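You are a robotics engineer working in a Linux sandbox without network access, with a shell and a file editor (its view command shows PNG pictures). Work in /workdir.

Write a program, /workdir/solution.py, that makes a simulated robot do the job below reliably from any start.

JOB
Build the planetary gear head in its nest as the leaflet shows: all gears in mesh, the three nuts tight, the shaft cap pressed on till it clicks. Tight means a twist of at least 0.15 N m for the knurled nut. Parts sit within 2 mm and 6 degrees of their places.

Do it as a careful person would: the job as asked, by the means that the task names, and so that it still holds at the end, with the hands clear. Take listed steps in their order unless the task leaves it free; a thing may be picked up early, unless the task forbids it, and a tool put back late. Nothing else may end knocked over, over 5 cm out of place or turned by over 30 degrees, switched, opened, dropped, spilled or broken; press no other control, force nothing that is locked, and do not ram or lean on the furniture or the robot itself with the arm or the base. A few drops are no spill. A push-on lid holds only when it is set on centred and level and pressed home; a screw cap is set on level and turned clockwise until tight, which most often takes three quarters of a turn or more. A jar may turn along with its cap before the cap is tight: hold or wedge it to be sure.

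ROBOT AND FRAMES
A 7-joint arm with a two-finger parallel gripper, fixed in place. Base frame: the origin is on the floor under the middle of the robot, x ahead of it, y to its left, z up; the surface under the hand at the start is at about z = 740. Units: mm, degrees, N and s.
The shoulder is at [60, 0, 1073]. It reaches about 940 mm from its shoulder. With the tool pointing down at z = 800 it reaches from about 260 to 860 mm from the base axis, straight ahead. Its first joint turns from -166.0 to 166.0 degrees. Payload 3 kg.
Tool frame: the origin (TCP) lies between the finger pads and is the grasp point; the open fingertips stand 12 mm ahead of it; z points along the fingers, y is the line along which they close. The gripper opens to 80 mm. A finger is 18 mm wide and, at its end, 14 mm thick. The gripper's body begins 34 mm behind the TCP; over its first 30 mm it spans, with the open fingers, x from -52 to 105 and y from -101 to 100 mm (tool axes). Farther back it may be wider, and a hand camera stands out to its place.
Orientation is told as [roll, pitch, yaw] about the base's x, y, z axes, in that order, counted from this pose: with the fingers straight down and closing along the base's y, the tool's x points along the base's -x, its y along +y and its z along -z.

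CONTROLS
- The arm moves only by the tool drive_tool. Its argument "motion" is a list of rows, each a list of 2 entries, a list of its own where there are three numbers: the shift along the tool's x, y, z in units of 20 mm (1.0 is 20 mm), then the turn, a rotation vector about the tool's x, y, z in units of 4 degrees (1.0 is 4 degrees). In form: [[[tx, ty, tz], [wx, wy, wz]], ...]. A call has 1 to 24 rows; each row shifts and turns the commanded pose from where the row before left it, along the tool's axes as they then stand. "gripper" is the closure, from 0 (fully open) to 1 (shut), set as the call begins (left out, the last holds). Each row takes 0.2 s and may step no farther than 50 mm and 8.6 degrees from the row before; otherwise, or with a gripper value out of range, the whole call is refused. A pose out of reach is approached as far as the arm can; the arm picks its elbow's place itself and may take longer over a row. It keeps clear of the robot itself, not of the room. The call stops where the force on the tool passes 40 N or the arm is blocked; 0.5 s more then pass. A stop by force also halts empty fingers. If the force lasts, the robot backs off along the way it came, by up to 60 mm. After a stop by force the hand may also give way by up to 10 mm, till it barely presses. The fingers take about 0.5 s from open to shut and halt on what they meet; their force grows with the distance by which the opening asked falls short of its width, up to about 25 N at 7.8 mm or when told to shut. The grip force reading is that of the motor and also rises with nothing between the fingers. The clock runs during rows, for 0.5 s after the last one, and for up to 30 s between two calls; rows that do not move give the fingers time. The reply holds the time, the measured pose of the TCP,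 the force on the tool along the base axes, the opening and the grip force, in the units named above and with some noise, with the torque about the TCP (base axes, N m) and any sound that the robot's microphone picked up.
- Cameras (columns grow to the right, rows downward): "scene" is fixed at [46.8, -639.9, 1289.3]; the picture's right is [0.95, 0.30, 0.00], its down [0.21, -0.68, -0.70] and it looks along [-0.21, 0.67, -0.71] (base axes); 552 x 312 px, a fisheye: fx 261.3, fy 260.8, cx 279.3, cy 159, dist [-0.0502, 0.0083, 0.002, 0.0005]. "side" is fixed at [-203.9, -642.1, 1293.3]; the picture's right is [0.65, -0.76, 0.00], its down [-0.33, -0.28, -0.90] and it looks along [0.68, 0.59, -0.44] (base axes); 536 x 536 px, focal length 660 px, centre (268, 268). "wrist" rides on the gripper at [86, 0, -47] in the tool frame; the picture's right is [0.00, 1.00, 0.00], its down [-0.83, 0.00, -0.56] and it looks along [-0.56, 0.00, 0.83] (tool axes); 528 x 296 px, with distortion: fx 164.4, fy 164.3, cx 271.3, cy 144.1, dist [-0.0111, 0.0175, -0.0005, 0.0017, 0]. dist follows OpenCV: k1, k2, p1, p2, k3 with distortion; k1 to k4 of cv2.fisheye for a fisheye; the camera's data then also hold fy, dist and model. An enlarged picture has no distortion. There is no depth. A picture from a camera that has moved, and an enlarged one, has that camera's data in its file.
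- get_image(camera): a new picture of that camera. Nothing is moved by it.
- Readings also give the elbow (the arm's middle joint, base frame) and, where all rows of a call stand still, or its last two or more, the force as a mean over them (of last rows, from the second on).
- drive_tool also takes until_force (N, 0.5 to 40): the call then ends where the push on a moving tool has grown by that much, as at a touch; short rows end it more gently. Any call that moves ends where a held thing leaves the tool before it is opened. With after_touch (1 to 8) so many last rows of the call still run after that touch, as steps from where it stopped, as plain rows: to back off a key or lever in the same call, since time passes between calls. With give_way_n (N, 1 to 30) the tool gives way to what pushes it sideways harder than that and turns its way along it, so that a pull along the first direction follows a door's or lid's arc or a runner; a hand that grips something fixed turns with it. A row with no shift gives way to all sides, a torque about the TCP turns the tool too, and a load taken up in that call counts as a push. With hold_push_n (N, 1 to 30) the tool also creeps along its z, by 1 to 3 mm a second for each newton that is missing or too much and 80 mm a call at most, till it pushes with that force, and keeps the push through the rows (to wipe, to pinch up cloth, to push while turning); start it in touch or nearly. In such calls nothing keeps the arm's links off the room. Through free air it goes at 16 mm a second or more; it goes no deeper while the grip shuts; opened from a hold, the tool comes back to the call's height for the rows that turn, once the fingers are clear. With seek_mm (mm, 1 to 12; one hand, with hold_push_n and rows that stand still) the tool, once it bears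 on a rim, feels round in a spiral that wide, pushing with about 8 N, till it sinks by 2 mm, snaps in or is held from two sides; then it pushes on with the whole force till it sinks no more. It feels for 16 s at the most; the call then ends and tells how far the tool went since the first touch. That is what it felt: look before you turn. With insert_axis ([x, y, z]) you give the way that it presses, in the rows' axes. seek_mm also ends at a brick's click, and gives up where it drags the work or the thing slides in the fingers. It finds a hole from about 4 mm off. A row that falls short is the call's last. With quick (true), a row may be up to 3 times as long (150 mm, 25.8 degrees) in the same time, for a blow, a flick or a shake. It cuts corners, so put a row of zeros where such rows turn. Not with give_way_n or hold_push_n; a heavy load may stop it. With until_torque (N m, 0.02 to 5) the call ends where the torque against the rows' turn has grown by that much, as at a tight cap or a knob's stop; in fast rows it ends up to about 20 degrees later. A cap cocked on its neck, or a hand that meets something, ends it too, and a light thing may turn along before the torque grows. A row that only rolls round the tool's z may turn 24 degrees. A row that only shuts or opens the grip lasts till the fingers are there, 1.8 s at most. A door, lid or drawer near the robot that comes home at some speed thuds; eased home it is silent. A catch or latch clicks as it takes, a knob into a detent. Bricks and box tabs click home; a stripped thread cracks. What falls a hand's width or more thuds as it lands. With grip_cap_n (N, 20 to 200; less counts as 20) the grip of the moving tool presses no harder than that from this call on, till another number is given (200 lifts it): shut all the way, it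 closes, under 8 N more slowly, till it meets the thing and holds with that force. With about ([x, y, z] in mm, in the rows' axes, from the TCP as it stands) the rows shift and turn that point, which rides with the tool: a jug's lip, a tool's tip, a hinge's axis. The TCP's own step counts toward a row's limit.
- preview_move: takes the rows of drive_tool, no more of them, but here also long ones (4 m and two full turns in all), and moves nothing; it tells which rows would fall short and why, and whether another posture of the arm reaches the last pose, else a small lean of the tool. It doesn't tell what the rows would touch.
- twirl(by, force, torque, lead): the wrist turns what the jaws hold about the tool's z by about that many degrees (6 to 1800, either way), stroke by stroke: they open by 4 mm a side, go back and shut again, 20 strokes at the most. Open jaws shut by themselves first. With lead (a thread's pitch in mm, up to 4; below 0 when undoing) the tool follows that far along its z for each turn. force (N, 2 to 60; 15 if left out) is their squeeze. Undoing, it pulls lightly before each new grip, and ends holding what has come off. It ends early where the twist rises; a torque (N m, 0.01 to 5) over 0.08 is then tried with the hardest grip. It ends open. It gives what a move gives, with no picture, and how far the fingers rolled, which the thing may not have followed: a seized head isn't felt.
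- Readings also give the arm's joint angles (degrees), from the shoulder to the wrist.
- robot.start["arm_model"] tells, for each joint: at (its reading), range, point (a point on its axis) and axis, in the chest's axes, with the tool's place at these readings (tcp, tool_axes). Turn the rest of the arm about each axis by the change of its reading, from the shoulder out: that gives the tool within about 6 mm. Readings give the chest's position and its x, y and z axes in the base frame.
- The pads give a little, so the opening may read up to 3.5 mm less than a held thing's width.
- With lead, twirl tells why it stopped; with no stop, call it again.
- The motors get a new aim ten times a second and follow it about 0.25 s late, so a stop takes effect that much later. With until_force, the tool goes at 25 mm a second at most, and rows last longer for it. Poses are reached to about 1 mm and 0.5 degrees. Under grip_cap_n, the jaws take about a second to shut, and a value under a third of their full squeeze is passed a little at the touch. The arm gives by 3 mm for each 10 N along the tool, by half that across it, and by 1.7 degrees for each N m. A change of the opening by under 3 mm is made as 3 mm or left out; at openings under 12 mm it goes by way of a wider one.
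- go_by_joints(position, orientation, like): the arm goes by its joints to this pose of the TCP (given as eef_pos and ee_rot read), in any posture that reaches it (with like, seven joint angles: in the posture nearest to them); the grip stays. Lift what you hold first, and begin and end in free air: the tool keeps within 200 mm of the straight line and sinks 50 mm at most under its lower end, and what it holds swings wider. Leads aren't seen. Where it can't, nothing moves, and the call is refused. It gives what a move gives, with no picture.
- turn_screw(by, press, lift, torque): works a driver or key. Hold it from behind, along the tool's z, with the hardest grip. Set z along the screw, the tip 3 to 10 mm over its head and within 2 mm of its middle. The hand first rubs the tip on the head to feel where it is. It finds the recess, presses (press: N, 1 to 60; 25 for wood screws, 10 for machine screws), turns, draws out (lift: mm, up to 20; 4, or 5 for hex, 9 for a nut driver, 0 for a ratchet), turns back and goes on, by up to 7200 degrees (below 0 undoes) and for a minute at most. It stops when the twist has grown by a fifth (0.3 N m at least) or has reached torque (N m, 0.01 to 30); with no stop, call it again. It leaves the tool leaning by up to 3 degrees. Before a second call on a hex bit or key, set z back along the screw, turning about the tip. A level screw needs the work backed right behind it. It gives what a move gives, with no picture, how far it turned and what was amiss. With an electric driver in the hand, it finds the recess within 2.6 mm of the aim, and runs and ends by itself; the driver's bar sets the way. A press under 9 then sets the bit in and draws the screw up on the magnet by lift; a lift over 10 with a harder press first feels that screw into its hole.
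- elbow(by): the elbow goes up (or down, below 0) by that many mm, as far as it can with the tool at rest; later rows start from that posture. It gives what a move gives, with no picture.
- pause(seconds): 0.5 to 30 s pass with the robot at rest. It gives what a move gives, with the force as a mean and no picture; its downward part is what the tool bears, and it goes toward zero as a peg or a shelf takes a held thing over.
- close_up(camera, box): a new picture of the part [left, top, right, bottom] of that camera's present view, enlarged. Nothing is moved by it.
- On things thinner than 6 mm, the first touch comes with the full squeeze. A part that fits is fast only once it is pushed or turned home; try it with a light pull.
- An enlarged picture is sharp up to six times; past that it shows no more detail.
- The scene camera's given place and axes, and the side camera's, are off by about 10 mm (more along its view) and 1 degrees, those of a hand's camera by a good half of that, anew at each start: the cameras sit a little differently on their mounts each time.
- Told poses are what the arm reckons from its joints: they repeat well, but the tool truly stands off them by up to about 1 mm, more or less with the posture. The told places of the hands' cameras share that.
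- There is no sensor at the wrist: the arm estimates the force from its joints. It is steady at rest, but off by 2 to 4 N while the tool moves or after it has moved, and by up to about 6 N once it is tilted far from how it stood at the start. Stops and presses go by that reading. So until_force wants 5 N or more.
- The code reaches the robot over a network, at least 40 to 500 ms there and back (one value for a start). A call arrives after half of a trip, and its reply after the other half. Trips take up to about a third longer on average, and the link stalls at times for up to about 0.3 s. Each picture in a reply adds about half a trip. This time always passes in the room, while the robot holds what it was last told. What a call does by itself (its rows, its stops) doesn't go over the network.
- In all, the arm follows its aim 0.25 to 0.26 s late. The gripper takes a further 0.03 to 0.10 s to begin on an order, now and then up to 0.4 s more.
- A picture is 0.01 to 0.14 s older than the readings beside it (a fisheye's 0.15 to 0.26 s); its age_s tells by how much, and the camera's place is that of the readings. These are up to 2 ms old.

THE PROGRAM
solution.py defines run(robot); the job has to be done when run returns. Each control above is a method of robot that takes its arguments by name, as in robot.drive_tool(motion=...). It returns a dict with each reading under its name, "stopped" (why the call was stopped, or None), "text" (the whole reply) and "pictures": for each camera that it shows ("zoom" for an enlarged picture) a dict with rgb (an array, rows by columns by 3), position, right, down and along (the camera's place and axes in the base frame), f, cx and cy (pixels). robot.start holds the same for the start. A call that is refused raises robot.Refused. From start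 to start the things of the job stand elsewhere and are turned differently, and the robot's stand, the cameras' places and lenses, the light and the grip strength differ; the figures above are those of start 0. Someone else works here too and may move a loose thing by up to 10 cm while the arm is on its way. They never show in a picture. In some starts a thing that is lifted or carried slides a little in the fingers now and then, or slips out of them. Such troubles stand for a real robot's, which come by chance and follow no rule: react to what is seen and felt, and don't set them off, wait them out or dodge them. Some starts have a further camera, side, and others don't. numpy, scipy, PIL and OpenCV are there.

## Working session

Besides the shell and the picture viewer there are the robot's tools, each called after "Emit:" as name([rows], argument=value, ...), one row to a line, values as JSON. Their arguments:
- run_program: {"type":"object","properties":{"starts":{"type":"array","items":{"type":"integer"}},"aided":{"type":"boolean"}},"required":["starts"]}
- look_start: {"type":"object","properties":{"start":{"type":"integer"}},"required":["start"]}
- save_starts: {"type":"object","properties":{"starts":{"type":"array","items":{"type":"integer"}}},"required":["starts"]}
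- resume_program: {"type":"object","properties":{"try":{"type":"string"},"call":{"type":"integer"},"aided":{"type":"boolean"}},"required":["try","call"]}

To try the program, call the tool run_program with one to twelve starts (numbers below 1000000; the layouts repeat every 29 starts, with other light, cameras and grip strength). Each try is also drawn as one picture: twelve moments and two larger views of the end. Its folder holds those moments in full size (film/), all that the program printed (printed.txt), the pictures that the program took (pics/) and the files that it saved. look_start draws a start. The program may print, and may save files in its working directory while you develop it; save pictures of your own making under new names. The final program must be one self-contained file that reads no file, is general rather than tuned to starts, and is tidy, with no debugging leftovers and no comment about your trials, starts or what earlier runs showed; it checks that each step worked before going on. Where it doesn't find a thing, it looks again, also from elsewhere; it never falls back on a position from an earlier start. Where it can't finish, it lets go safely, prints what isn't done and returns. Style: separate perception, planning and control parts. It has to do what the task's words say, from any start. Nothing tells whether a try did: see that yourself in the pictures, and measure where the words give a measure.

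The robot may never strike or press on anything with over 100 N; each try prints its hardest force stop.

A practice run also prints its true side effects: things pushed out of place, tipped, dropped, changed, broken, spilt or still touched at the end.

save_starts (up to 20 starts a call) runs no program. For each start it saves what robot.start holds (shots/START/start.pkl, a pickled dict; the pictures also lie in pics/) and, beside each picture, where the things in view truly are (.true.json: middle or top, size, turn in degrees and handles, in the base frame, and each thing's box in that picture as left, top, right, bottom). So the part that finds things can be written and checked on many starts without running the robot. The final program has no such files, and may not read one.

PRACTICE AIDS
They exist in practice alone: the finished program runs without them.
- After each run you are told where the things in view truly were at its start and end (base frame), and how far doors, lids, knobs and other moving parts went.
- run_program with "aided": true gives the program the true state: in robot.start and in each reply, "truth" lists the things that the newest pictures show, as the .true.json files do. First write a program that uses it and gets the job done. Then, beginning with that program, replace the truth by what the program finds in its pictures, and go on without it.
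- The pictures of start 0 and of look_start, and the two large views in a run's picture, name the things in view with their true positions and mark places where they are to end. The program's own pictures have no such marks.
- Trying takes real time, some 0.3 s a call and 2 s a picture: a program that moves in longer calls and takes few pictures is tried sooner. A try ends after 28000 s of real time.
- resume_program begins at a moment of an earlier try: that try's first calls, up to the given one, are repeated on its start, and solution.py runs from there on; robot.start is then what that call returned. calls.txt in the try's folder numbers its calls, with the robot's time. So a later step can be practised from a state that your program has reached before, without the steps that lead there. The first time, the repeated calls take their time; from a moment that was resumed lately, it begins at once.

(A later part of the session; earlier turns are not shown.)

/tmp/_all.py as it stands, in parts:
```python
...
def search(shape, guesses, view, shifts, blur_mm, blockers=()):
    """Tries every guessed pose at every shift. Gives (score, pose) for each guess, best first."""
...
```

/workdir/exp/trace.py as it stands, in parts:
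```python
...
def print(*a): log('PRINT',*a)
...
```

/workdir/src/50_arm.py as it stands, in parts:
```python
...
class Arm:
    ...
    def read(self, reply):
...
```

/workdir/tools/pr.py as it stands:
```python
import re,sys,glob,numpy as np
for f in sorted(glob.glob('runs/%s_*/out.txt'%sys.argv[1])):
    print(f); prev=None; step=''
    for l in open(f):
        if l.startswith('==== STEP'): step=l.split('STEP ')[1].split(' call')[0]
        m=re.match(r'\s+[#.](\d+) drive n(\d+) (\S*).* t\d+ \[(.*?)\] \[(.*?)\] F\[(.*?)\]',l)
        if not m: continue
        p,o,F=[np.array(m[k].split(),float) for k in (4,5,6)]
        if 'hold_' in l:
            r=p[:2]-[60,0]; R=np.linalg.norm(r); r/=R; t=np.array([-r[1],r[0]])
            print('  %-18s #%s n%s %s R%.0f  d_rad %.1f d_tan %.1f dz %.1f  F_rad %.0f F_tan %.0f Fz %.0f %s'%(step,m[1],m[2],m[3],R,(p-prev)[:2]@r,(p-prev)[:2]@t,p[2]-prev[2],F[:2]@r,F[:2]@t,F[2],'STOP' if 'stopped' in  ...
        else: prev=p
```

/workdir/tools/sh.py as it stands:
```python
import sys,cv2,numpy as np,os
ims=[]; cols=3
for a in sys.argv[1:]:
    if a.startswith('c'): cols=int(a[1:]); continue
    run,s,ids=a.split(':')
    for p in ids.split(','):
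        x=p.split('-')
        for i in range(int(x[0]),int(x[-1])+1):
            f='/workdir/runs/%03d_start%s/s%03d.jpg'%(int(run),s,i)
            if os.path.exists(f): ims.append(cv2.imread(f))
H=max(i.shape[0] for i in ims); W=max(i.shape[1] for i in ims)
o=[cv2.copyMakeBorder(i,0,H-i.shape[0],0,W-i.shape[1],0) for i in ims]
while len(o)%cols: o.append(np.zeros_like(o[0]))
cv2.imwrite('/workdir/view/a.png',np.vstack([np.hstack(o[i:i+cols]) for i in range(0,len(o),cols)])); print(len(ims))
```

```bash
cd /workdir; grep -v "^  shot" runs/038_start89/out.txt | grep -A42 -E "^ +.143 " | cut -c1-230; grep -n -A1 -E "held bearing \[-3.26|seated" runs/038_start89/out.txt | grep shot | head -4
```

```text
    .143 drive n6  t267 [459.0 -2.1 809.3] [0.2 -0.1 61.0] F[1 0 0] w30.7 g34 J3=-15 J7=-70 
    .144 drive n6  t269 [458.6 -2.2 810.1] [0.2 -0.1 61.0] F[0 -1 -1] w30.7 g34 J3=-15 J7=-70 
   #145 drive n5 until=7 t271 [459.3 -2.1 804.9] [0.2 -0.1 61.0] F[-1 -1 2] w30.6 g33 J3=-14 J7=-71 stopped in row 5: the force on the tool changed by as much as was asked; the commanded pose now lies on the row's line, as far alo
     tips 18.7 load [0.84 0.40 15.66] yaw -14.6 tilt 0.0
> finish bearing/0
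   #146 drive n8 hold_=13 t272 [447.2 4.2 816.2] [-0.3 0.4 60.9] F[-139 58 332] w30.9 g33 J3=-18 J7=-66 stopped in row 6: the force on the tool passed its limit at 943 N (the readings are from after the stop); the commanded pose i
     tips 30.0 load [-11.18 6.55 26.94] yaw -14.7 tilt 0.7
   #147 drive n1 gripp=0.5 t274 [436.4 8.9 820.5] [0.9 0.5 60.9] F[0 -1 -2] w39.9 g0 J3=-18 J7=-65 
    .148 drive n5  t276 [435.7 9.9 839.8] [1.4 0.7 60.9] F[-1 0 -2] w39.9 g0 J3=-19 J7=-61 
> press_home bearing/0 28
    .149 drive n4  t277 [459.2 -0.6 869.5] [0.7 0.4 61.0] F[-1 -1 1] w39.9 g0 J3=-20 J7=-60 
    .150 drive n2  t278 [459.2 -0.5 863.1] [0.5 0.4 61.0] F[-2 -1 1] w39.9 g0 J3=-20 J7=-61 
   #151 drive n1 gripp=0.812 t279 [459.2 -0.5 863.1] [0.5 0.4 61.0] F[-1 -1 1] w15.0 g0 J3=-20 J7=-61 
    .152 drive n13  t282 [459.4 -1.0 818.0] [0.6 0.4 61.0] F[0 -1 0] w15.0 g0 J3=-17 J7=-68 
    .153 drive n2  t283 [459.1 -1.3 819.2] [0.1 0.2 61.0] F[-1 0 0] w15.0 g0 J3=-17 J7=-67 
   #154 drive n10 until=6 t285 [459.0 -1.3 816.2] [-0.3 0.2 61.0] F[0 0 1] w15.0 g0 J3=-17 J7=-68 stopped in row 5: the force on the tool changed by as much as was asked; the commanded pose now lies on the row's line, as far along
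     tips 30.0 
   #155 drive n22 hold_=28 t290 [461.3 -0.4 815.1] [-2.5 -0.5 60.9] F[-2 0 28] w15.0 g0 J3=-17 J7=-67 
     tips 28.9 
   #156 drive n24 hold_=28 t295 [460.8 -1.1 814.9] [-2.5 -0.5 60.9] F[-3 1 29] w15.0 g0 J3=-17 J7=-68 
     tips 28.7 
   #157 drive n24 hold_=28 t301 [460.7 -0.7 815.0] [-2.3 -0.4 61.0] F[0 0 27] w15.0 g0 J3=-16 J7=-68 
     tips 28.8 
   #158 drive n24 hold_=28 t306 [460.8 -0.6 814.9] [-2.5 -0.4 61.0] F[-3 1 28] w15.0 g0 J3=-16 J7=-67 
     tips 28.7 
   #159 drive n5 hold_=3 t308 [459.2 -1.3 816.4] [-0.4 -0.2 61.0] F[0 -1 3] w15.0 g0 J3=-16 J7=-68 
     tips 30.2 
    .160 drive n7  t310 [458.5 -1.6 840.5] [0.0 0.0 61.0] F[-1 -1 -2] w15.0 g0 J3=-18 J7=-64 
  pressed False
! finish the bearing is not pressed home
PRINT Trying again, as the bearing is not pressed home.
> recover bearing/0 the bearing is not pressed home
    .161 drive n5  t312 [471.4 21.6 880.4] [0.0 0.0 60.9] F[-1 0 -2] w15.0 g0 J3=-17 J7=-57 
    .162 drive n2  t313 [471.4 21.7 880.4] [0.0 0.0 60.9] F[-1 -1 -2] w15.0 g0 J3=-17 J7=-57 
   #163 drive n1 gripp=0 t314 [471.3 21.7 880.4] [0.0 0.0 60.9] F[-1 -1 -2] w79.7 g0 J3=-17 J7=-57 
  seated bearing [0.01 0.02 8.11] yaw -0.0 tilt 0.0 score 0.07
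    .165 drive n19  t319 [434.3 -1.2 880.6] [-0.3 0.2 -178.5] F[0 0 -1] w79.7 g0 J3=-25 J7=-177 
   #166 elbow n0 by=200 t320 [434.0 -1.1 880.5] [-0.2 0.1 -178.8] F[0 -1 -1] w79.7 g0 J3=-25 J7=-177 out of reach, approached as far as the arm can: row 1
    .167 drive n2  t321 [435.6 -0.0 880.3] [0.1 0.1 -179.1] F[0 -1 0] w79.7 g0 J3=-25 J7=-176 
  seated bearing [0.08 -0.01 9.21] yaw -0.0 tilt 0.1 score 0.11
    .169 drive n24  t326 [461.4 -14.3 880.2] [0.1 -0.1 15.9] F[-2 -1 0] w79.7 g0 J3=-13 J7=-17 
    .170 drive n10  t329 [473.6 -21.1 880.3] [0.0 -0.2 -59.3] F[0 -1 -1] w79.7 g0 J3=-10 J7=57 
    .171 drive n2  t330 [473.1 -21.4 880.2] [0.0 -0.2 -59.1] F[-2 0 -1] w79.7 g0 J3=-10 J7=57 
123:  shot 11 seated
180-  shot 19 held
220:  shot 20 seated
225:  shot 21 seated
```

```bash
cd /workdir; python3 tools/sh.py 38:89:11,19-23 c3; python3 tools/pr.py 38 2>&1 | head -40
```

```text
6
```

View /workdir/view/a.png

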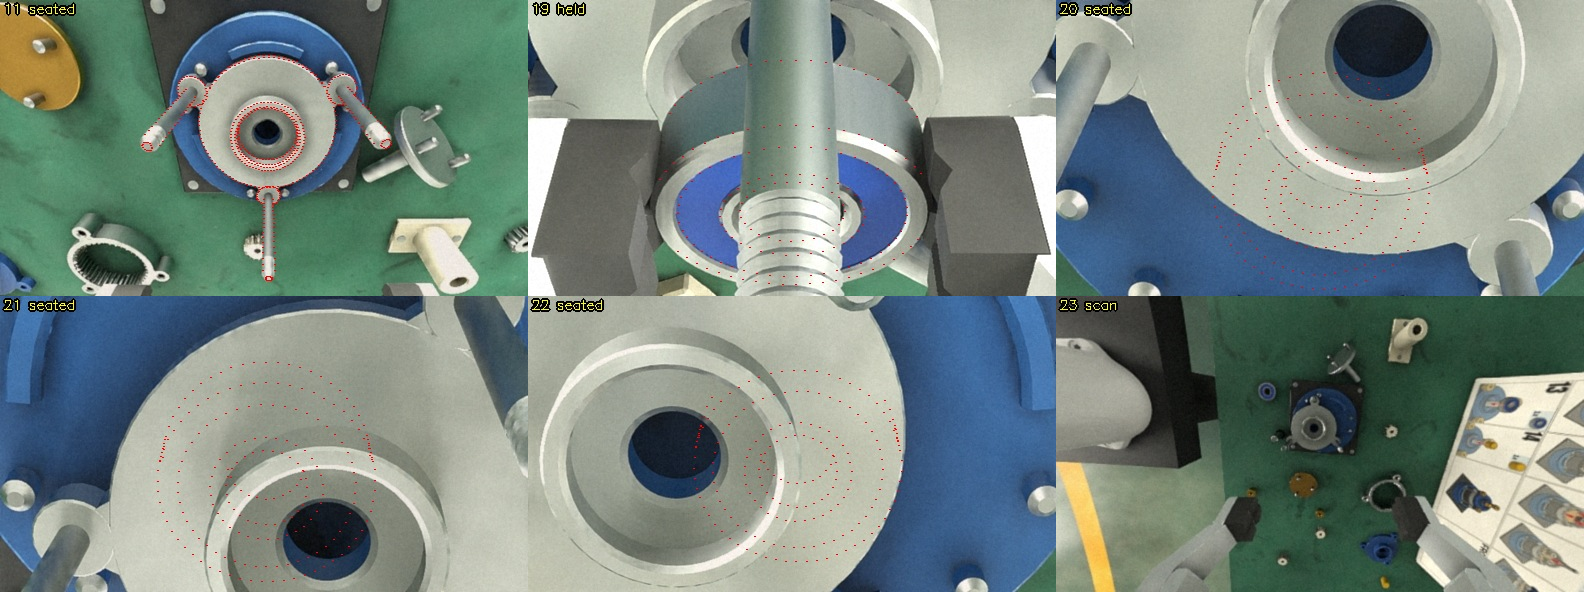

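```bash
cd /workdir; cat > tools/bp.py <<'E'
import glob,re,sys
for f in sorted(glob.glob('/workdir/runs/0[2-9]*_start*/out.txt')):
    if int(f.split('/')[-2][:3])<int(sys.argv[1]): continue
    t=open(f).read()
    for k,m in enumerate(re.finditer(r'==== STEP %s.*?(?===== STEP|\Z)'%sys.argv[2],t,re.S)):
        L=m[0].split('\n'); out=[]
        i0=[i for i,l in enumerate(L) if l.startswith('> insert')]
        if not i0: continue
        L=L[i0[0]:]
        for i,l in enumerate(L):
            if re.search(r'until=|hold_=',l):
                F=re.search(r'F\[([^\]]*)\]',l)[1]; n=L[i+1].split()
                load=re.search(r'load \[([^\]]*)\]',L[i+1])
                out.append('%s%s:%s%s%s%s'%('f' if 'until' in l else 'P',(re.search(r'hold_=(\d+)',l) or [0,''])[1],n[1] if n and n[0]=='tips' else '?','(%s)'%','.join('%.1f'%float(x) for x in load[1].split()) if load else '',' LIM'+re.search(r'limit at (\d+)',l)[1]+' '+re.search(r'row \d+',l)[0] if 'limit at' in l else '',' H' if 'heard' in l else ''))
        print(f.split('/')[-2][:12],k,' '.join(out[:7]))
E
python3 tools/bp.py 28 bearing
```

```text
028_start0 0 f:19.2(-0.1,-0.3,16.3) f:26.3 P15:23.9 P28:21.0 P3:21.1
028_start21 0 f:19.4(-0.1,-0.1,16.3) f:26.0 P15:24.0 P28:21.0 P3:21.2
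028_start7 0 f:20.2(0.1,0.1,16.9) f:21.8 P15:21.1 P28:21.0 P3:21.2
029_start0 0 f:-29.3 f:24.1(-0.8,-0.8,20.2) P8:24.0(-0.9,-1.1,20.1) f:24.0(-0.7,-1.1,20.1) P8:23.8(-0.9,-0.8,19.9) f:23.7(-1.1,-0.8,19.8) P8:21.4(-0.5,-1.2,17.5)
029_start13 0 f:18.9(0.1,-0.2,16.2) f:26.1 P15:24.2 P28:21.0 P3:21.2 LIM40 row 3
029_start17 0 f:19.8(-0.2,-0.7,16.8) f:26.4 P15:24.0 P28:20.5 P3:20.6
029_start2 0 f:20.2(0.2,0.2,16.6) f:26.3 P15:24.4 P28:21.1 P3:21.0
029_start21 0 f:18.0(-0.1,0.0,16.1) f:25.9 P15:23.6 P28:20.6 P3:20.8
030_start17 0 f:19.6(0.4,0.3,16.2) f:26.1 P15:24.4 P28:20.8 P3:20.9
030_start21 0 f:18.1(0.1,-0.0,15.7) f:25.5 P15:23.8 P28:20.9 P3:21.0
030_start4 0 f:19.8(0.1,-0.1,16.6) f:26.2 P15:22.8 P28:21.0 P3:21.1
030_start4 1 f:92.8(0.5,0.3,88.9) P8:91.7(1.2,0.6,87.8) f:90.6(1.0,0.7,86.7) P8:89.4(0.4,0.1,85.5) f:89.6(1.3,0.4,85.7) P8:87.8(1.1,0.3,83.9) f:87.3(0.5,0.7,83.4)
030_start7 0 f:19.1(0.4,-0.1,16.1) f:25.4 P15:22.9 P28:21.3 LIM46 row 3 P3:20.8
031_start17 0 f:19.9(0.0,-0.0,16.7) f:26.3 P15:24.2 P28:20.8 P3:20.9
031_start21 0 f:19.0(0.4,-0.1,15.9) f:26.0 P15:24.1 P28:21.0 P3:21.1
036_start64 0 f:19.9(0.5,-0.1,16.8) P13:18.1(0.8,0.0,15.0) f:24.5 P28:20.9 LIM40 row 3 P3:20.9
036_start64 1 f:93.7(0.7,0.3,90.0) P8:90.8(0.8,-0.0,87.1) P13:89.2(1.7,0.1,85.5) f:96.3 P28:85.1 P28:84.4 P28:84.0
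036_start67 0 f:19.2(0.4,0.4,16.2) P13:17.8(0.3,0.6,14.8) f:24.3 P28:20.6 P3:20.8
036_start67 1 f:92.0(0.4,0.4,89.7) P13:88.6(1.1,0.6,86.3) f:95.6 P28:78.3 P3:78.6
036_start72 0 f:23.1(-0.1,-0.0,16.4) P13:21.0(0.7,0.1,14.3) f:24.4 P28:20.6 P3:20.7
036_start72 1 f:96.1(1.1,0.4,89.6) P13:92.5(2.3,0.4,86.0) f:96.3 P28:85.6 P28:85.6 P28:85.6 P28:85.5
036_start77 0 f:19.1(0.6,0.1,16.5) P13:17.8(0.8,0.2,15.2) f:25.2 P28:20.9 P3:20.8
036_start77 1 f:92.9(0.4,0.2,89.5) P13:89.6(0.7,0.5,86.2) f:96.5 P28:78.9 P3:78.9
037_start0 0 f:18.9(0.0,0.0,16.0) P13:18.1(0.1,0.1,15.2) f:26.2 P28:21.3 P3:21.1
037_start0 1 f:-31.5 f:92.4(0.4,0.2,90.3) P8:89.0(1.3,-0.4,86.9) P13:87.6(1.1,-0.5,85.5) f:96.3 P28:79.1 P3:79.2
037_start21 0 f:18.6(0.1,0.3,15.9) P13:18.1(0.3,0.2,15.4) f:25.9 P28:21.0 P3:21.0
037_start3 0 f:19.2(0.2,0.1,15.8) P13:18.1(0.5,0.1,14.7) f:24.7 P28:21.6 LIM42 row 12 P3:20.9
037_start3 1 f:92.8(0.5,0.1,89.7) P13:89.4(0.5,0.1,86.3) f:96.1 P28:78.8 P3:78.7
037_start60 0 f:20.6(-0.2,-0.1,16.4) P13:18.6(0.5,0.0,14.4) f:24.7 P28:21.1 P3:21.3 LIM40 row 3
037_start62 0 f:19.2(-0.1,0.1,16.4) P13:17.9(0.4,0.1,15.1) f:24.6 P28:20.7 P3:20.9
037_start63 0 f:19.6(0.4,-0.1,15.9) P13:18.2(0.3,0.4,14.5) f:24.8 P28:21.0 P3:20.9
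037_start69 0 f:19.7(0.6,-0.1,15.9) P13:19.7(0.6,0.0,15.9) f:26.4 P28:20.8 P3:20.8
037_start69 1 f:92.0(0.1,-0.3,88.6) P13:89.2(0.6,0.1,85.8) f:96.2 P28:78.6 P3:79.0
037_start7 0 f:18.6(0.3,0.1,15.8) P13:18.1(0.4,0.1,15.3) LIM40 row 3 f:25.1 P28:21.0 P3:20.9
037_start7 1 f:93.1(0.6,0.4,89.7) P13:89.3(0.8,0.2,85.9) f:96.5 P28:84.5 P28:79.1 P3:79.2
038_start100 0 f:19.5(-0.3,-0.3,16.8) P13:17.7(-0.1,0.2,15.0) f:24.6 P28:20.8 LIM40 row 4 P3:20.8
038_start102 0 f:19.0(0.7,0.1,15.7) P13:18.5(0.7,0.2,15.2) f:25.4 P28:21.0 P3:21.0
038_start104 0 f:19.5(0.5,-0.1,16.8) P13:18.0(0.6,0.1,15.3) f:25.3 P28:21.1 P3:20.9
038_start107 0 f:20.5(0.4,0.6,16.1) P13:20.2(0.5,0.7,15.8) f:25.7 P28:20.7 P3:21.0
038_start110 0 f:19.2(0.3,0.1,15.9) P13:18.2(0.5,-0.1,14.9) f:25.0 P28:20.7 P3:21.0 LIM40 row 5
038_start115 0 f:18.7(0.1,-0.1,16.4) P13:17.9(0.6,0.2,15.6) f:25.6 P28:21.0 P3:20.6
038_start88 0 f:18.3(0.4,0.3,15.8) P13:18.2(0.4,0.3,15.7) f:26.1 P28:21.2 P3:21.3
038_start89 0 f:18.7(0.8,0.4,15.7) P13:30.0(-11.2,6.5,26.9) LIM943 row 6 f:30.0 P28:28.9 P28:28.7 P28:28.8 P28:28.7
038_start92 0 f:18.7(0.6,0.1,16.4) P13:18.0(1.1,0.3,15.8) f:26.0 P28:20.7 P3:20.7
038_start95 0 f:18.7(0.6,0.0,15.7) P13:17.9(0.5,0.1,14.9) f:24.6 P28:20.9 P3:20.9
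038_start99 0 f:19.8(0.3,-0.3,16.1) P13:19.8(0.4,-0.3,16.1) f:26.5 P28:20.9 P3:21.1
```

```bash
cd /workdir; ls; wc -l src/*; cat src/60_job.py
```

```text
exp
old
pics
runs
shots
solution.py
src
start0
tools
view
   112 src/00_head.py
   212 src/10_shapes.py
   128 src/15_bench.py
   287 src/20_view.py
   166 src/25_find.py
   210 src/27_identify.py
    32 src/30_camera.py
   255 src/40_plan.py
   317 src/45_grasp.py
   196 src/50_arm.py
   618 src/60_job.py
  2533 total


# ======================================================================================
# The job: looking round
# ======================================================================================

class Scout:
    """Moves the camera about and keeps the record of the bench up to date."""
    SURVEY_HEIGHTS = (320.0, 230.0, 380.0)
    NEST_VIEWS = ((-90, 35, 0, 100), (0, 110, 60, 150), (0, 0, -70, 130), (0, 35, 0, 100),
                  (90, 35, 0, 100), (170, 35, 0, 100))   # heading; the TCP ahead, aside and above

    def __init__(self, arm, camera, bench):
        self.arm, self.camera, self.bench = arm, camera, bench
        self.mat = None
        self.nest_views = []
        self.doubts = []

    def place_nest(self, nest):
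        self.bench.nest, self.bench.table = nest, nest[2, 3]
        self.bench.fixed = [Thing(NEST, nest)] + self.bench.fixed[1:]

    def find_nest(self):
        self.arm.unfold()
        for radius, azimuth in product((400.0, 500.0), (azimuth_of(self.arm.tool[:3, 3]), 0, 50, -50, 100, -100)):
            self.arm.travel(overview(azimuth, self.bench, radius))
            view = self.camera.whole()
            spot = spot_nest(view, self.bench.table)
            nest = spot is not None and fit_nest(self.camera.framing(Thing(NEST, upright(spot)).hull(15)), spot)
            if isinstance(nest, np.ndarray):
                self.place_nest(upright([*nest[:2, 3], self.bench.table], yaw_of(nest)))
                self.bench.blocks = [wall_block(self.bench.nest)]
                self.mat = mat_colour(view, self.bench.nest)
                return
        raise Trouble("the nest is nowhere to be seen")

    def find_leaflet(self):
        """Finds the leaflet's stand, which the hand has to keep clear of. Gives the view that shows it."""
        for ahead, aside, lean in ((130, 0, -10), (60, 0, 0), (100, 120, -10), (100, -120, -10)):
            tool = tool_pose(transform(self.bench.nest, [ahead, aside, 360]), yaw_of(self.bench.nest), lean)
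            self.arm.travel(leaned_into_reach(tool))
            view = self.camera.whole()
            if self.place_leaflet(view):
                return view
        raise Trouble("the leaflet is nowhere to be seen")

    def place_leaflet(self, view):
        found = find_leaflet(view, self.mat, self.bench.nest)
        if found:
            self.bench.blocks = [wall_block(self.bench.nest), leaflet_block(*found)]
        return bool(found)

    def calibrate(self):
        """Learns the camera's true mount and the nest's exact place."""
        bench = self.bench
        leaflet_view = self.find_leaflet()
        self.nest_views = [self.camera.framing(bench.fixed[0].hull())]
        for turn, ahead, aside, above in self.NEST_VIEWS:
            heading = azimuth_of(bench.nest[:3, 3]) + turn
            tool = upright(bench.base[:3, 3], heading) @ tool_pose([ahead, aside, above], 0)
            if reachable(tool) and in_free_air(tool, FULL_OPENING, bench, bench.obstacles()):
                self.arm.travel(tool)
                self.nest_views.append(self.camera.framing(bench.fixed[0].hull()))
        self.camera.mount, nest = calibrate(self.nest_views, bench.nest, self.camera.mount)
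        if agreement(NEST, nest, self.nest_views) < 0.5:
            raise Trouble("the nest does not look as it should")
        self.place_nest(nest)
        leaflet_view.set_mount(self.camera.mount)
        self.place_leaflet(leaflet_view)

    def touch_nest(self):
        """Feels the height of the nest, and ties the camera's measures to it."""
        arm, bench = self.arm, self.bench
        tool = plan_press(bench.base[:3, 3], 0, heading_of(arm.tool), bench.obstacles())
        arm.open_to(0)
        arm.travel(raised(tool, 20))
        if not arm.feel(35, step=1.0):
            raise Trouble("the nest cannot be felt where it was seen")
        error = arm.tool[2, 3] - tool[2, 3]
        arm.rise(20)
        self.camera.mount, nest = calibrate(self.nest_views, raised(bench.nest, error), self.camera.mount)
        self.place_nest(nest)
        for thing in bench.loose + bench.fixed[1:]:
            thing.frame = raised(thing.frame, error)

    def note(self, thing):
        """Puts a thing on the record, in the place of any that was thought to be right there."""
        bench, shape = self.bench, thing.shape
        if shape is HOLDER:
            bench.fixed = [other for other in bench.fixed if other.shape is not HOLDER] + [thing]

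        def distance(other):
            return level_distance(other.middle, thing.middle)

        bench.loose = [other for other in bench.loose if distance(other) > 0.6 * (other.shape.radius + shape.radius)]
        alike = [other for other in bench.loose if other.shape is shape]
        if alike and len(alike) >= bench.wanted.count(shape) and min(map(distance, alike)) < 50 + shape.radius:
            bench.loose.remove(min(alike, key=distance))
        if shape is not HOLDER:
            bench.loose.append(thing)

    def scan(self):
        """Takes stock of what the camera sees from where it is."""
        bench, view = self.bench, self.camera.whole()
        gone = vanished(view, self.mat, bench)
        bench.loose = [thing for thing in bench.loose if thing not in gone]
        for patch in new_patches(view, self.mat, bench, 46):
            middle = patch.mean(0)
            zoom, found = None, True
            for _ in range(3):
                known = silhouette(view, bench.loose + bench.fixed[1:], 3.0)
                rest = patch[view.sample(known.astype(np.float32), view.project(patch)[None])[0] < 0.5]
                if not found or len(rest) < 0.15 * len(patch):
                    break
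                zoom = zoom or self.camera.framing(middle + (patch - middle) * 1.15 + unit(patch - middle) * 14)
                found = identify(zoom, self.mat, bench, rest)
                if found:
                    self.note(found)
                elif len(rest) > 25:
                    self.doubts.append(rest.mean(0))

    def missing(self):
        """The shapes of which fewer are on the record than there must be."""
        known = [thing.shape for thing in self.bench.loose + self.bench.fixed]
        expected = [step.shape for step in STEPS] + [HOLDER]
        return {shape for shape in self.bench.wanted + [HOLDER] if known.count(shape) < expected.count(shape)}

    def survey(self, found, near=None, heights=SURVEY_HEIGHTS):
        """Looks all over the table, beginning near that point, until `found` says yes."""
        arm, bench = self.arm, self.bench
        arm.open_to(FULL_OPENING)
        for height in heights:
            cells = bench_cells(bench)
            while not found():
                close = cells[np.linalg.norm((cells - near)[:, :2], axis=1) < 130] if near is not None else []
                tool = len(close) and next_look(close, height, arm.goal, FULL_OPENING, bench)
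                if not isinstance(tool, np.ndarray):
                    tool = next_look(cells, height, arm.goal, FULL_OPENING, bench)
                if tool is None:
                    break
                cells = cells[~covered(cells, tool, bench)]
                arm.travel(tool)
                self.scan()
            self.check_doubts(found)

    def check_doubts(self, found):
        """Takes a closer look at patches that could not be made out."""
        doubts, self.doubts, seen = self.doubts, [], []
        for point in doubts:
            others = seen + [thing.middle for thing in self.bench.loose + self.bench.fixed]
            if not found() and all(level_distance(point, other) > 35 for other in others):
                seen.append(point)
                with suppress(Trouble):
                    ring = point + 45 * direction(np.arange(0, 360, 45))
                    self.arm.travel(look_pose(ring, azimuth_of(point), 190, self.bench))
                    self.scan()
        self.doubts = []

    def find(self, shape, near=None):
        """The handiest loose thing of that shape."""
        def candidates():
            return [thing for thing in self.bench.loose if thing.shape is shape]

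        if not candidates():
            self.survey(candidates, near)
        if not candidates():
            raise Lost(f"no {shape.name} is to be seen")
        return min(candidates(), key=lambda thing: (tilt_of(thing.frame) > 10,
                                                    level_distance(thing.middle, self.bench.nest[:3, 3])))

    def look_closely(self, thing, heading):
        """Makes the thing out anew from near by. Gives it and the view; or None, if it is no longer there."""
        bench = self.bench
        self.arm.travel(look_pose(thing.hull(), heading, max(150, thing.top - bench.table + 120), bench))
        view = self.camera.framing(thing.hull(14))
        bench.loose.remove(thing)
        seen = identify(view, self.mat, bench, view.ground(view.project(thing.hull()), bench.table))
        if seen:
            self.note(seen)
        if not seen or seen.shape is not thing.shape:
            self.survey(lambda: thing.shape not in self.missing(), thing.middle, self.SURVEY_HEIGHTS[:1])
            return None
        if seen.shape.period and not seen.shape.keyed and not lies_tilted(seen.frame):
            seen.frame = seen.frame @ upright([0, 0, 0], tooth_phase(view, seen.frame))
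        return seen, view


# ======================================================================================
# The job: taking parts up and setting them down
# ======================================================================================

class Handler:
    """Gets a part into the hand so that it can be built in."""

    def __init__(self, scout):
        self.scout, self.arm, self.camera, self.bench = scout, scout.arm, scout.camera, scout.bench

    def plan_grip(self, thing, seats):
        """A grip for the thing, or None; and whether it can be built in with that grip or has to be moved first."""
        grip = seats and not overhangs_nest(thing, self.bench) and plan_straight_grip(thing, seats, self.bench)
        if grip:
            return grip, True
        ways = [thing, thing.reversed()] if thing.shape.reversible and lies_tilted(thing.frame) else [thing]
        options = [(*plan, way.frame) for way in ways if (plan := plan_moving_grip(way, self.bench))]
        _, grip, thing.frame = min(options, key=lambda option: option[0], default=(0, None, thing.frame))
        return grip, False

    def take(self, thing, seats):
        """Takes the thing up if it suits the seats, and tells so; else gets it to a better place."""
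        grip, _ = self.plan_grip(thing, seats)
        if grip:
            self.arm.open_to(HOLDS[thing.shape].width + grip.gap)
        looked = self.scout.look_closely(thing, heading_of(grip.tool_for(thing)) if grip else azimuth_of(thing.middle))
        if not looked:
            return False
        thing, view = looked
        for _ in range(2):
            grip, ready = self.plan_grip(thing, seats)
            if not grip:
                self.drag(thing)
                return False
            if self.hover(thing, view, grip):
                self.pick(thing, grip)
                if not ready:
                    self.set_down()
                return ready
            self.arm.rise_clear()
        raise Trouble(f"it cannot be told which way up the {thing.shape.name} is")

    def take_off(self, thing, view):
        """Takes up a part that is stuck on the gear head."""
        self.bench.loose.append(thing)
        try:
            grip, _ = self.plan_grip(thing, [])
            if grip and self.hover(thing, view, grip):
                self.pick(thing, grip)
        finally:
            self.bench.loose = [other for other in self.bench.loose if other is not thing]

    def fetch(self, shape, seats):
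        for _ in range(7):
            if self.take(self.scout.find(shape), seats):
                return
        raise Trouble(f"the {shape.name} does not come to stand where it can be taken")

    def hover(self, thing, first_view, grip):
        """Goes over the thing and measures it once more. Tells whether it is the way up that it was taken to be."""
        arm, hold, before = self.arm, HOLDS[thing.shape], tilt_of(thing.frame)
        arm.open_to(hold.width + grip.gap)
        arm.travel(raised(grip.tool_for(thing), grip.depth(thing) + 2))
        views = [first_view, self.camera.framing(thing.hull(5))]
        frame, score = measure_either_way_up(thing, views, self.bench.neighbours(thing))
        if score < LEAST_AGREEMENT:
            raise Trouble(f"the {thing.shape.name} is not where it was just now")
        thing.frame = frame
        return abs(tilt_of(frame) - before) < 90

    def pick(self, thing, grip):
        """Sinks onto the thing from just above it, grips it and lifts it."""
        arm, shape, hold = self.arm, thing.shape, HOLDS[thing.shape]
        tool, depth = grip.tool_for(thing), grip.depth(thing)
        arm.settle(raised(tool, depth), tolerance=min(0.9, grip.gap / 10))
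        if arm.feel(depth, 8.0, 4.0) and arm.tool[2, 3] > tool[2, 3] + 2:
            raise Trouble(f"the fingers met something on their way to the {shape.name}")
        arm.shut()
        if not arm.grips(shape):
            arm.open_to(hold.width + grip.gap)
            raise Trouble(f"the fingers did not get hold of the {shape.name}")
        self.bench.loose.remove(thing)
        frame = fit_gripped(thing, hold.pinch, self.camera.framing(thing.hull(3)), self.bench.neighbours(thing))
        arm.load = load_of(Thing(shape, frame), arm.tool)
        arm.rise(14, 3.5)

    def drag(self, thing):
        """Draws the thing to a better place with a fingertip."""
        arm = self.arm
        opening, tool, shift = plan_drag(thing, self.bench)
        arm.open_to(opening)
        arm.travel(raised(tool, 10))
        if not arm.feel(10 + (thing.top - thing.floor) / 2, step=1.0):
            raise Trouble(f"the {thing.shape.name} cannot be felt where it was seen")
        pressed = raised(arm.goal, -1.2)
        arm.drive([pressed] * 2 + line(pressed, shifted(pressed, shift), 3.0))
        thing.frame = shifted(thing.frame, shift)
        arm.rise_clear()

    def look_at_load(self):
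        """Measures how the part sits in the hand now."""
        load = self.arm.load
        held = load.at(self.arm.tool)
        view = self.camera.framing(np.concatenate([held.hull(3), held.hull(3) - 6 * UP]))
        frame, score = fit_held(load.shape, held.frame, view)
        if score > LEAST_AGREEMENT:
            load.grasp = inverse(self.arm.tool) @ frame

    def set_down(self):
        """Stands the load on a free place of the mat."""
        arm, load = self.arm, self.arm.load
        tool = plan_set_down(load, arm.tool, self.bench)
        stand = load.at(tool)
        arm.travel(raised(tool, 18))
        self.look_at_load()
        arm.follow(line(arm.goal, raised(load.tool_for(stand.frame), 8), 4.0))
        arm.feel(14)
        stand = load.at(arm.tool)
        arm.open_to(max(HOLDS[load.shape].width, arm.opening) + HOLDS[load.shape].gap)
        rest = load.shape.falls_to(tilt_of(stand.frame))
        yaw = bearing_of(stand.frame[:3, 2]) if 0 < rest < 180 else yaw_of(stand.frame)
        frame = resting_pose(load.shape, rest, yaw, np.array([*stand.middle[:2], self.bench.table]))
        self.bench.loose.append(Thing(load.shape, frame))
        arm.rise_clear()

    def clear_nest(self):
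        """Moves away whatever reaches into the room of the gear head."""
        for _ in range(6):
            in_the_way = [thing for thing in self.bench.loose if overhangs_nest(thing, self.bench)]
            if not in_the_way:
                return
            self.take(in_the_way[0], [])
        raise Trouble(f"the {in_the_way[0].shape.name} is still in the way")


# ======================================================================================
# The job: screwing a nut on
# ======================================================================================

class NutRunner:
    """Turns a nut down its stud in long strokes. The fingertips stay above the hub, which is in their way."""
    WRIST_BACK, STROKE = -190.0, 290.0
    TIPS_TIGHTENING, TIPS_TURNING, TIPS_RETURNING = UPPER_HUB_TOP + np.array([1.8, 2.8, 5.0])
    LAST_BIT, TIGHT = 0.8, 0.15

    def __init__(self, arm, camera, bench, seat):
        self.arm, self.camera, self.bench, self.seat = arm, camera, bench, seat

    def over_stud(self, tips):
        height = self.bench.base[2, 3] + tips + FINGERTIP
        return tool_pose([*self.seat[:2, 3], height], heading_of(self.arm.goal))

    def gap(self):
        """How far the nut is above its seat, as seen between the open fingers."""
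        self.arm.open_to(HOLDS[NUT].width + HOLDS[NUT].slack)
        view = self.camera.framing(Thing(NUT, raised(self.seat, 3)).hull(8))
        frame, score = fit_seated(NUT, self.seat, view, 9, [])
        if score < LEAST_AGREEMENT:
            raise Trouble("the nut is not seen on its stud")
        return frame[2, 3] - self.seat[2, 3]

    def stroke(self, angle, sink):
        arm = self.arm
        sag = np.clip(arm.goal[2, 3] - arm.tool[2, 3], -0.7, 0.7)
        arm.roll(raised(arm.goal, sag - sink), angle, shut=True)
        if not arm.grips(NUT):
            raise Trouble("the nut is not between the fingers")

    def find_thread(self):
        """Turns the nut backwards on the stud's tip, and then forwards under a light push."""
        self.stroke(self.WRIST_BACK - self.arm.joints[6], 0.5)
        self.stroke(self.STROKE, 1.2)

    def wind_back(self, tips):
        """Turns the open hand back for the next stroke, and sinks till the fingertips are at that height."""
        arm = self.arm
        arm.roll(self.over_stud(self.TIPS_RETURNING), self.WRIST_BACK - arm.joints[6], self.TIPS_RETURNING - tips)

    def run_down(self):
        """Turns the nut until there is only a last bit to go."""
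        before = np.inf
        for _ in range(14):
            gap = self.gap()
            if gap < self.LAST_BIT + 0.35:
                return
            if gap > max(4.5, before - 0.3):
                self.find_thread()
                before = np.inf
            else:
                self.wind_back(self.TIPS_TURNING + max(0.0, gap - 4.3))
                self.stroke(min(self.STROKE, 360 * (gap - self.LAST_BIT) / STUD_PITCH), 0.8)
                before = gap
        raise Trouble("the nut does not run down its stud")

    def tighten(self):
        """Turns the nut home. Unless the twist is felt to be enough, a full stroke with the hardest grip follows."""
        self.wind_back(self.TIPS_TIGHTENING)
        twist = self.arm.tighten()
        if twist < self.TIGHT:
            self.wind_back(self.TIPS_TIGHTENING)
            self.stroke(self.STROKE, 0.0)
        if self.gap() > 1.2:
            raise Trouble("the nut has stopped short of its seat")

    def screw_on(self):
        """Begins with the nut in the fingers on its stud's tip, or with it on the stud and the hand above it."""
        if self.arm.load:
            self.find_thread()
        else:
            self.arm.travel(self.over_stud(STUD_TOP + NUT.height + 6))
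            self.arm.open_to(HOLDS[NUT].width + HOLDS[NUT].slack)
            self.arm.settle(self.over_stud(self.TIPS_RETURNING), tolerance=0.6)
        self.run_down()
        self.tighten()


# ======================================================================================
# The job: building the gear head
# ======================================================================================

class Builder:
    """Carries out the steps of the leaflet and checks each of them."""
    ATTEMPTS = 8
    SEEN_WITHIN, FELT_WITHIN = 2.6, 1.4
    LIGHT_PUSH, FIRM_PUSH = 13, 28

    def __init__(self, handler):
        self.handler, self.scout = handler, handler.scout
        self.arm, self.camera, self.bench = handler.arm, handler.camera, handler.bench
        self.pins = None
        self.stage = []    # the top carrier and the planet gears on it
        self.seat = None   # the seat that the present part has been brought to

    def install(self, step):
        """Builds the step's part in. After a trouble it goes on from wherever the part is then."""
        self.seat, self.bench.mishaps, trouble = None, [], None
        for _ in range(self.ATTEMPTS):
            try:
                if trouble:
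                    self.recover(step, trouble)
                if self.seat is None:
                    self.bring(step)
                self.finish(step)
                return
            except Lost:
                raise
            except Trouble as new_trouble:
                trouble = new_trouble
                if not isinstance(trouble, Dropped):
                    self.bench.mishaps.append(self.arm.target)
                print(f"Trying again, as {trouble}.")
        raise Trouble(f"the {step.shape.name} did not go in")

    def recover(self, step, trouble):
        """Gets the hand free and finds the part again, on its seat or on the table."""
        arm, place = self.arm, self.arm.tool[:3, 3]
        if arm.load:
            self.handler.set_down()
            self.seat = None
            return
        if self.seat is not None:
            least = PLAIN_AGREEMENT if isinstance(trouble, Dropped) else LEAST_AGREEMENT
            if level_distance(place, self.seat[:3, 3]) < 110 and self.locate(step)[1] > least:
                return
        arm.rise_clear()
        if self.seat is not None or isinstance(trouble, Dropped):
            self.seat = None
            self.scout.survey(lambda: step.shape not in self.scout.missing(), place, Scout.SURVEY_HEIGHTS[:1])

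    def seats(self, step):
        return seats_of(step, self.bench.base, self.pins)

    def bring(self, step):
        self.handler.clear_nest()
        self.handler.fetch(step.shape, self.seats(step))
        self.insert(step)

    def insert(self, step):
        """Lowers the load into its seat, as far as it can go while it is held."""
        arm, load, hold = self.arm, self.arm.load, HOLDS[step.shape]
        choice = best_seat(load, self.seats(step), self.bench.obstacles())
        if choice is None:
            raise Trouble(f"the {step.shape.name} is not held so that it can be built in")
        self.seat = seat = choice[1]

        def height():
            return load.at(arm.tool).position[2] - seat[2, 3]

        for _ in range(2):
            arm.travel(raised(load.tool_for(seat), step.entry + 10))
            self.handler.look_at_load()
            target = load.tool_for(seat)
            lowest = max(step.rest, release_height(target, hold.width + hold.slack, self.bench.obstacles()))
            arm.settle(raised(target, step.entry + 2.5), load.grasp[:3, 3])
            for radius in (0.8, 1.5, 2.3, None):
                arm.feel(height() - lowest + 2, 7.0)
                if height() > lowest + 1.2 and radius:
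                    arm.work_in(load.at(arm.goal).position, radius, step.wiggle, 8, height() - lowest)
                if height() <= lowest + 1.2:
                    return
            arm.rise(step.entry + 4 - height(), 3.0)
        raise Trouble(f"the {step.shape.name} does not slide into its place")

    def finish(self, step):
        """Gets the part that is on its seat all the way home, lets it go and makes sure that it sits well."""
        if step.shape is NUT:
            NutRunner(self.arm, self.camera, self.bench, self.seat).screw_on()
        if step.push_fit and self.arm.load:
            self.arm.clicked = False
            self.arm.bear_down(self.LIGHT_PUSH, 8)
        if self.arm.load or step.shape is NUT:
            self.release(step.shape)
        if step.push_fit and not self.press_home(step, self.FIRM_PUSH):
            raise Trouble(f"the {step.shape.name} is not pressed home")
        frame, score, view = self.locate(step)
        if not self.sits_well(frame, score) and step.shape is not NUT:
            self.press_home(step, self.LIGHT_PUSH)
            frame, score, view = self.locate(step)
        if self.sits_well(frame, score):
            self.record(step, upright(self.seat[:3, 3], yaw_of(frame)), view)
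            return
        if score > LEAST_AGREEMENT and step.shape is not NUT:
            self.handler.take_off(Thing(step.shape, frame), view)
        raise Trouble(f"the {step.shape.name} is not seen in its seat")

    def release(self, shape):
        self.arm.open_to(HOLDS[shape].width + HOLDS[shape].slack)
        self.arm.rise(max(shape.height, 20), 4.0)

    def press_home(self, step, force):
        """Presses on the part with the fingertips, in wider and wider circles. Tells whether it goes home."""
        arm, hold = self.arm, HOLDS[step.shape]
        top = transform(self.seat, (hold.top or step.shape.height) * UP)
        obstacles = Obstacles(self.bench.fixed + [Thing(step.shape, self.seat)], self.bench.blocks)
        tool = plan_press(top, hold.spread, heading_of(arm.tool), obstacles)
        above = step.entry + 5
        arm.travel(raised(tool, max(above, self.bench.base[2, 3] + STUD_TOP + 5 - top[2])))
        arm.open_to(hold.spread)
        arm.settle(raised(tool, above), tolerance=0.6)
        arm.feel(above + 3)
        arm.bear_down(force, 22)
        for radius in (1.2, 2.0, 2.6, None):
            home = arm.tool[2, 3] - tool[2, 3] < self.FELT_WITHIN and (arm.clicked or step.shape is not CAP)
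            if home or not radius:
                break
            arm.work_in(top, radius, step.wiggle, force)
        arm.bear_down(3, 5)
        arm.rise(25, 4.0)
        return home

    def sits_well(self, frame, score):
        error = inverse(self.seat) @ frame
        return score > LEAST_AGREEMENT and abs(error[2, 3]) < self.SEEN_WITHIN and tilt_of(error) < 3

    def locate(self, step):
        """Looks for the part on its seat, from other sides too unless it plainly sits well.
        Gives its pose, how well that agrees with the picture, and the picture."""
        bench, looks = self.bench, []
        part = Thing(step.shape, raised(self.seat, max(0, step.entry - 14)))
        top = max(thing.top for thing in bench.fixed + [part])
        middle = self.seat[:3, 3] if step.shape is NUT else bench.base[:3, 3]
        for heading in heading_of(self.arm.tool) + np.array([0, 120, -120]):
            tool = tool_pose([*(middle + 25 * direction(heading))[:2], top + 34], heading)
            if reachable(tool) or not looks:
                self.arm.travel(tool)
                looks.append(self.look_at_seat(step))
                if looks[-1][1] > PLAIN_AGREEMENT and self.sits_well(*looks[-1][:2]):
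                    break
        return max(looks, key=lambda look: look[1] + 0.15 * self.sits_well(*look[:2]))

    def look_at_seat(self, step):
        self.arm.open_to(FULL_OPENING)
        if step.shape in (STEEL_PLANET, NYLON_PLANET):
            view = self.camera.framing(Thing(PINS, self.pins).hull(14))
            self.seat = self.follow_pins(view, step.place) @ self.seat
        else:
            view = self.camera.framing(Thing(step.shape, self.seat).hull(8))
        blockers = [thing for thing in self.bench.fixed if thing.shape not in (NEST, HOLDER)]
        return *fit_seated(step.shape, self.seat, view, step.entry + 3, blockers), view

    def follow_pins(self, view, planets):
        """Measures how the top carrier stands now, and turns it so on the record. Gives the motion."""
        blockers = [thing for thing in self.bench.fixed[1:] if thing not in self.stage]
        pins = fit_pins(self.pins, planets, view, blockers)
        turn, self.pins = pins @ inverse(self.pins), pins
        for thing in self.stage:
            thing.frame = turn @ thing.frame
        return turn

    def record(self, step, frame, view):
        bench, thing = self.bench, Thing(step.shape, frame)
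        if step.shape in (OUTPUT_CARRIER, STAGE_CARRIER):
            yaw = yaw_of(bench.base) + wrap(yaw_of(inverse(bench.base) @ frame), 120)
            self.stage, self.pins = [], upright(transform(frame, HOLDS[step.shape].top * UP), yaw)
            self.follow_pins(view, 0)
        if step.shape in (OUTPUT_CARRIER, STAGE_CARRIER, STEEL_PLANET, NYLON_PLANET):
            self.stage.append(thing)
        bench.fixed.append(thing)
        bench.wanted.remove(step.shape)


def withdraw(handler):
    """Puts down what the hand still holds, and takes it clear of everything."""
    arm, bench = handler.arm, handler.bench
    for _ in range(4):
        try:
            if arm.load:
                handler.set_down()
            arm.travel(overview(azimuth_of(arm.tool[:3, 3]), bench))
            return
        except Trouble:
            bench.mishaps.append(arm.target)


def run(robot):
    bench = Bench(wanted=[step.shape for step in STEPS])
    arm = Arm(robot, bench)
    scout = Scout(arm, Camera(robot, arm), bench)
    handler = Handler(scout)
    try:
        scout.find_nest()
        scout.calibrate()
        scout.survey(lambda: not scout.missing(), bench.nest[:3, 3], Scout.SURVEY_HEIGHTS[:2])
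        scout.touch_nest()
        builder = Builder(handler)
        for step in STEPS:
            builder.install(step)
        print("The gear head is built.")
    except (Trouble, robot.Refused) as trouble:
        print(f"Stopped: {trouble}. Not built in: {', '.join(shape.name for shape in bench.wanted)}.")
    withdraw(handler)
```

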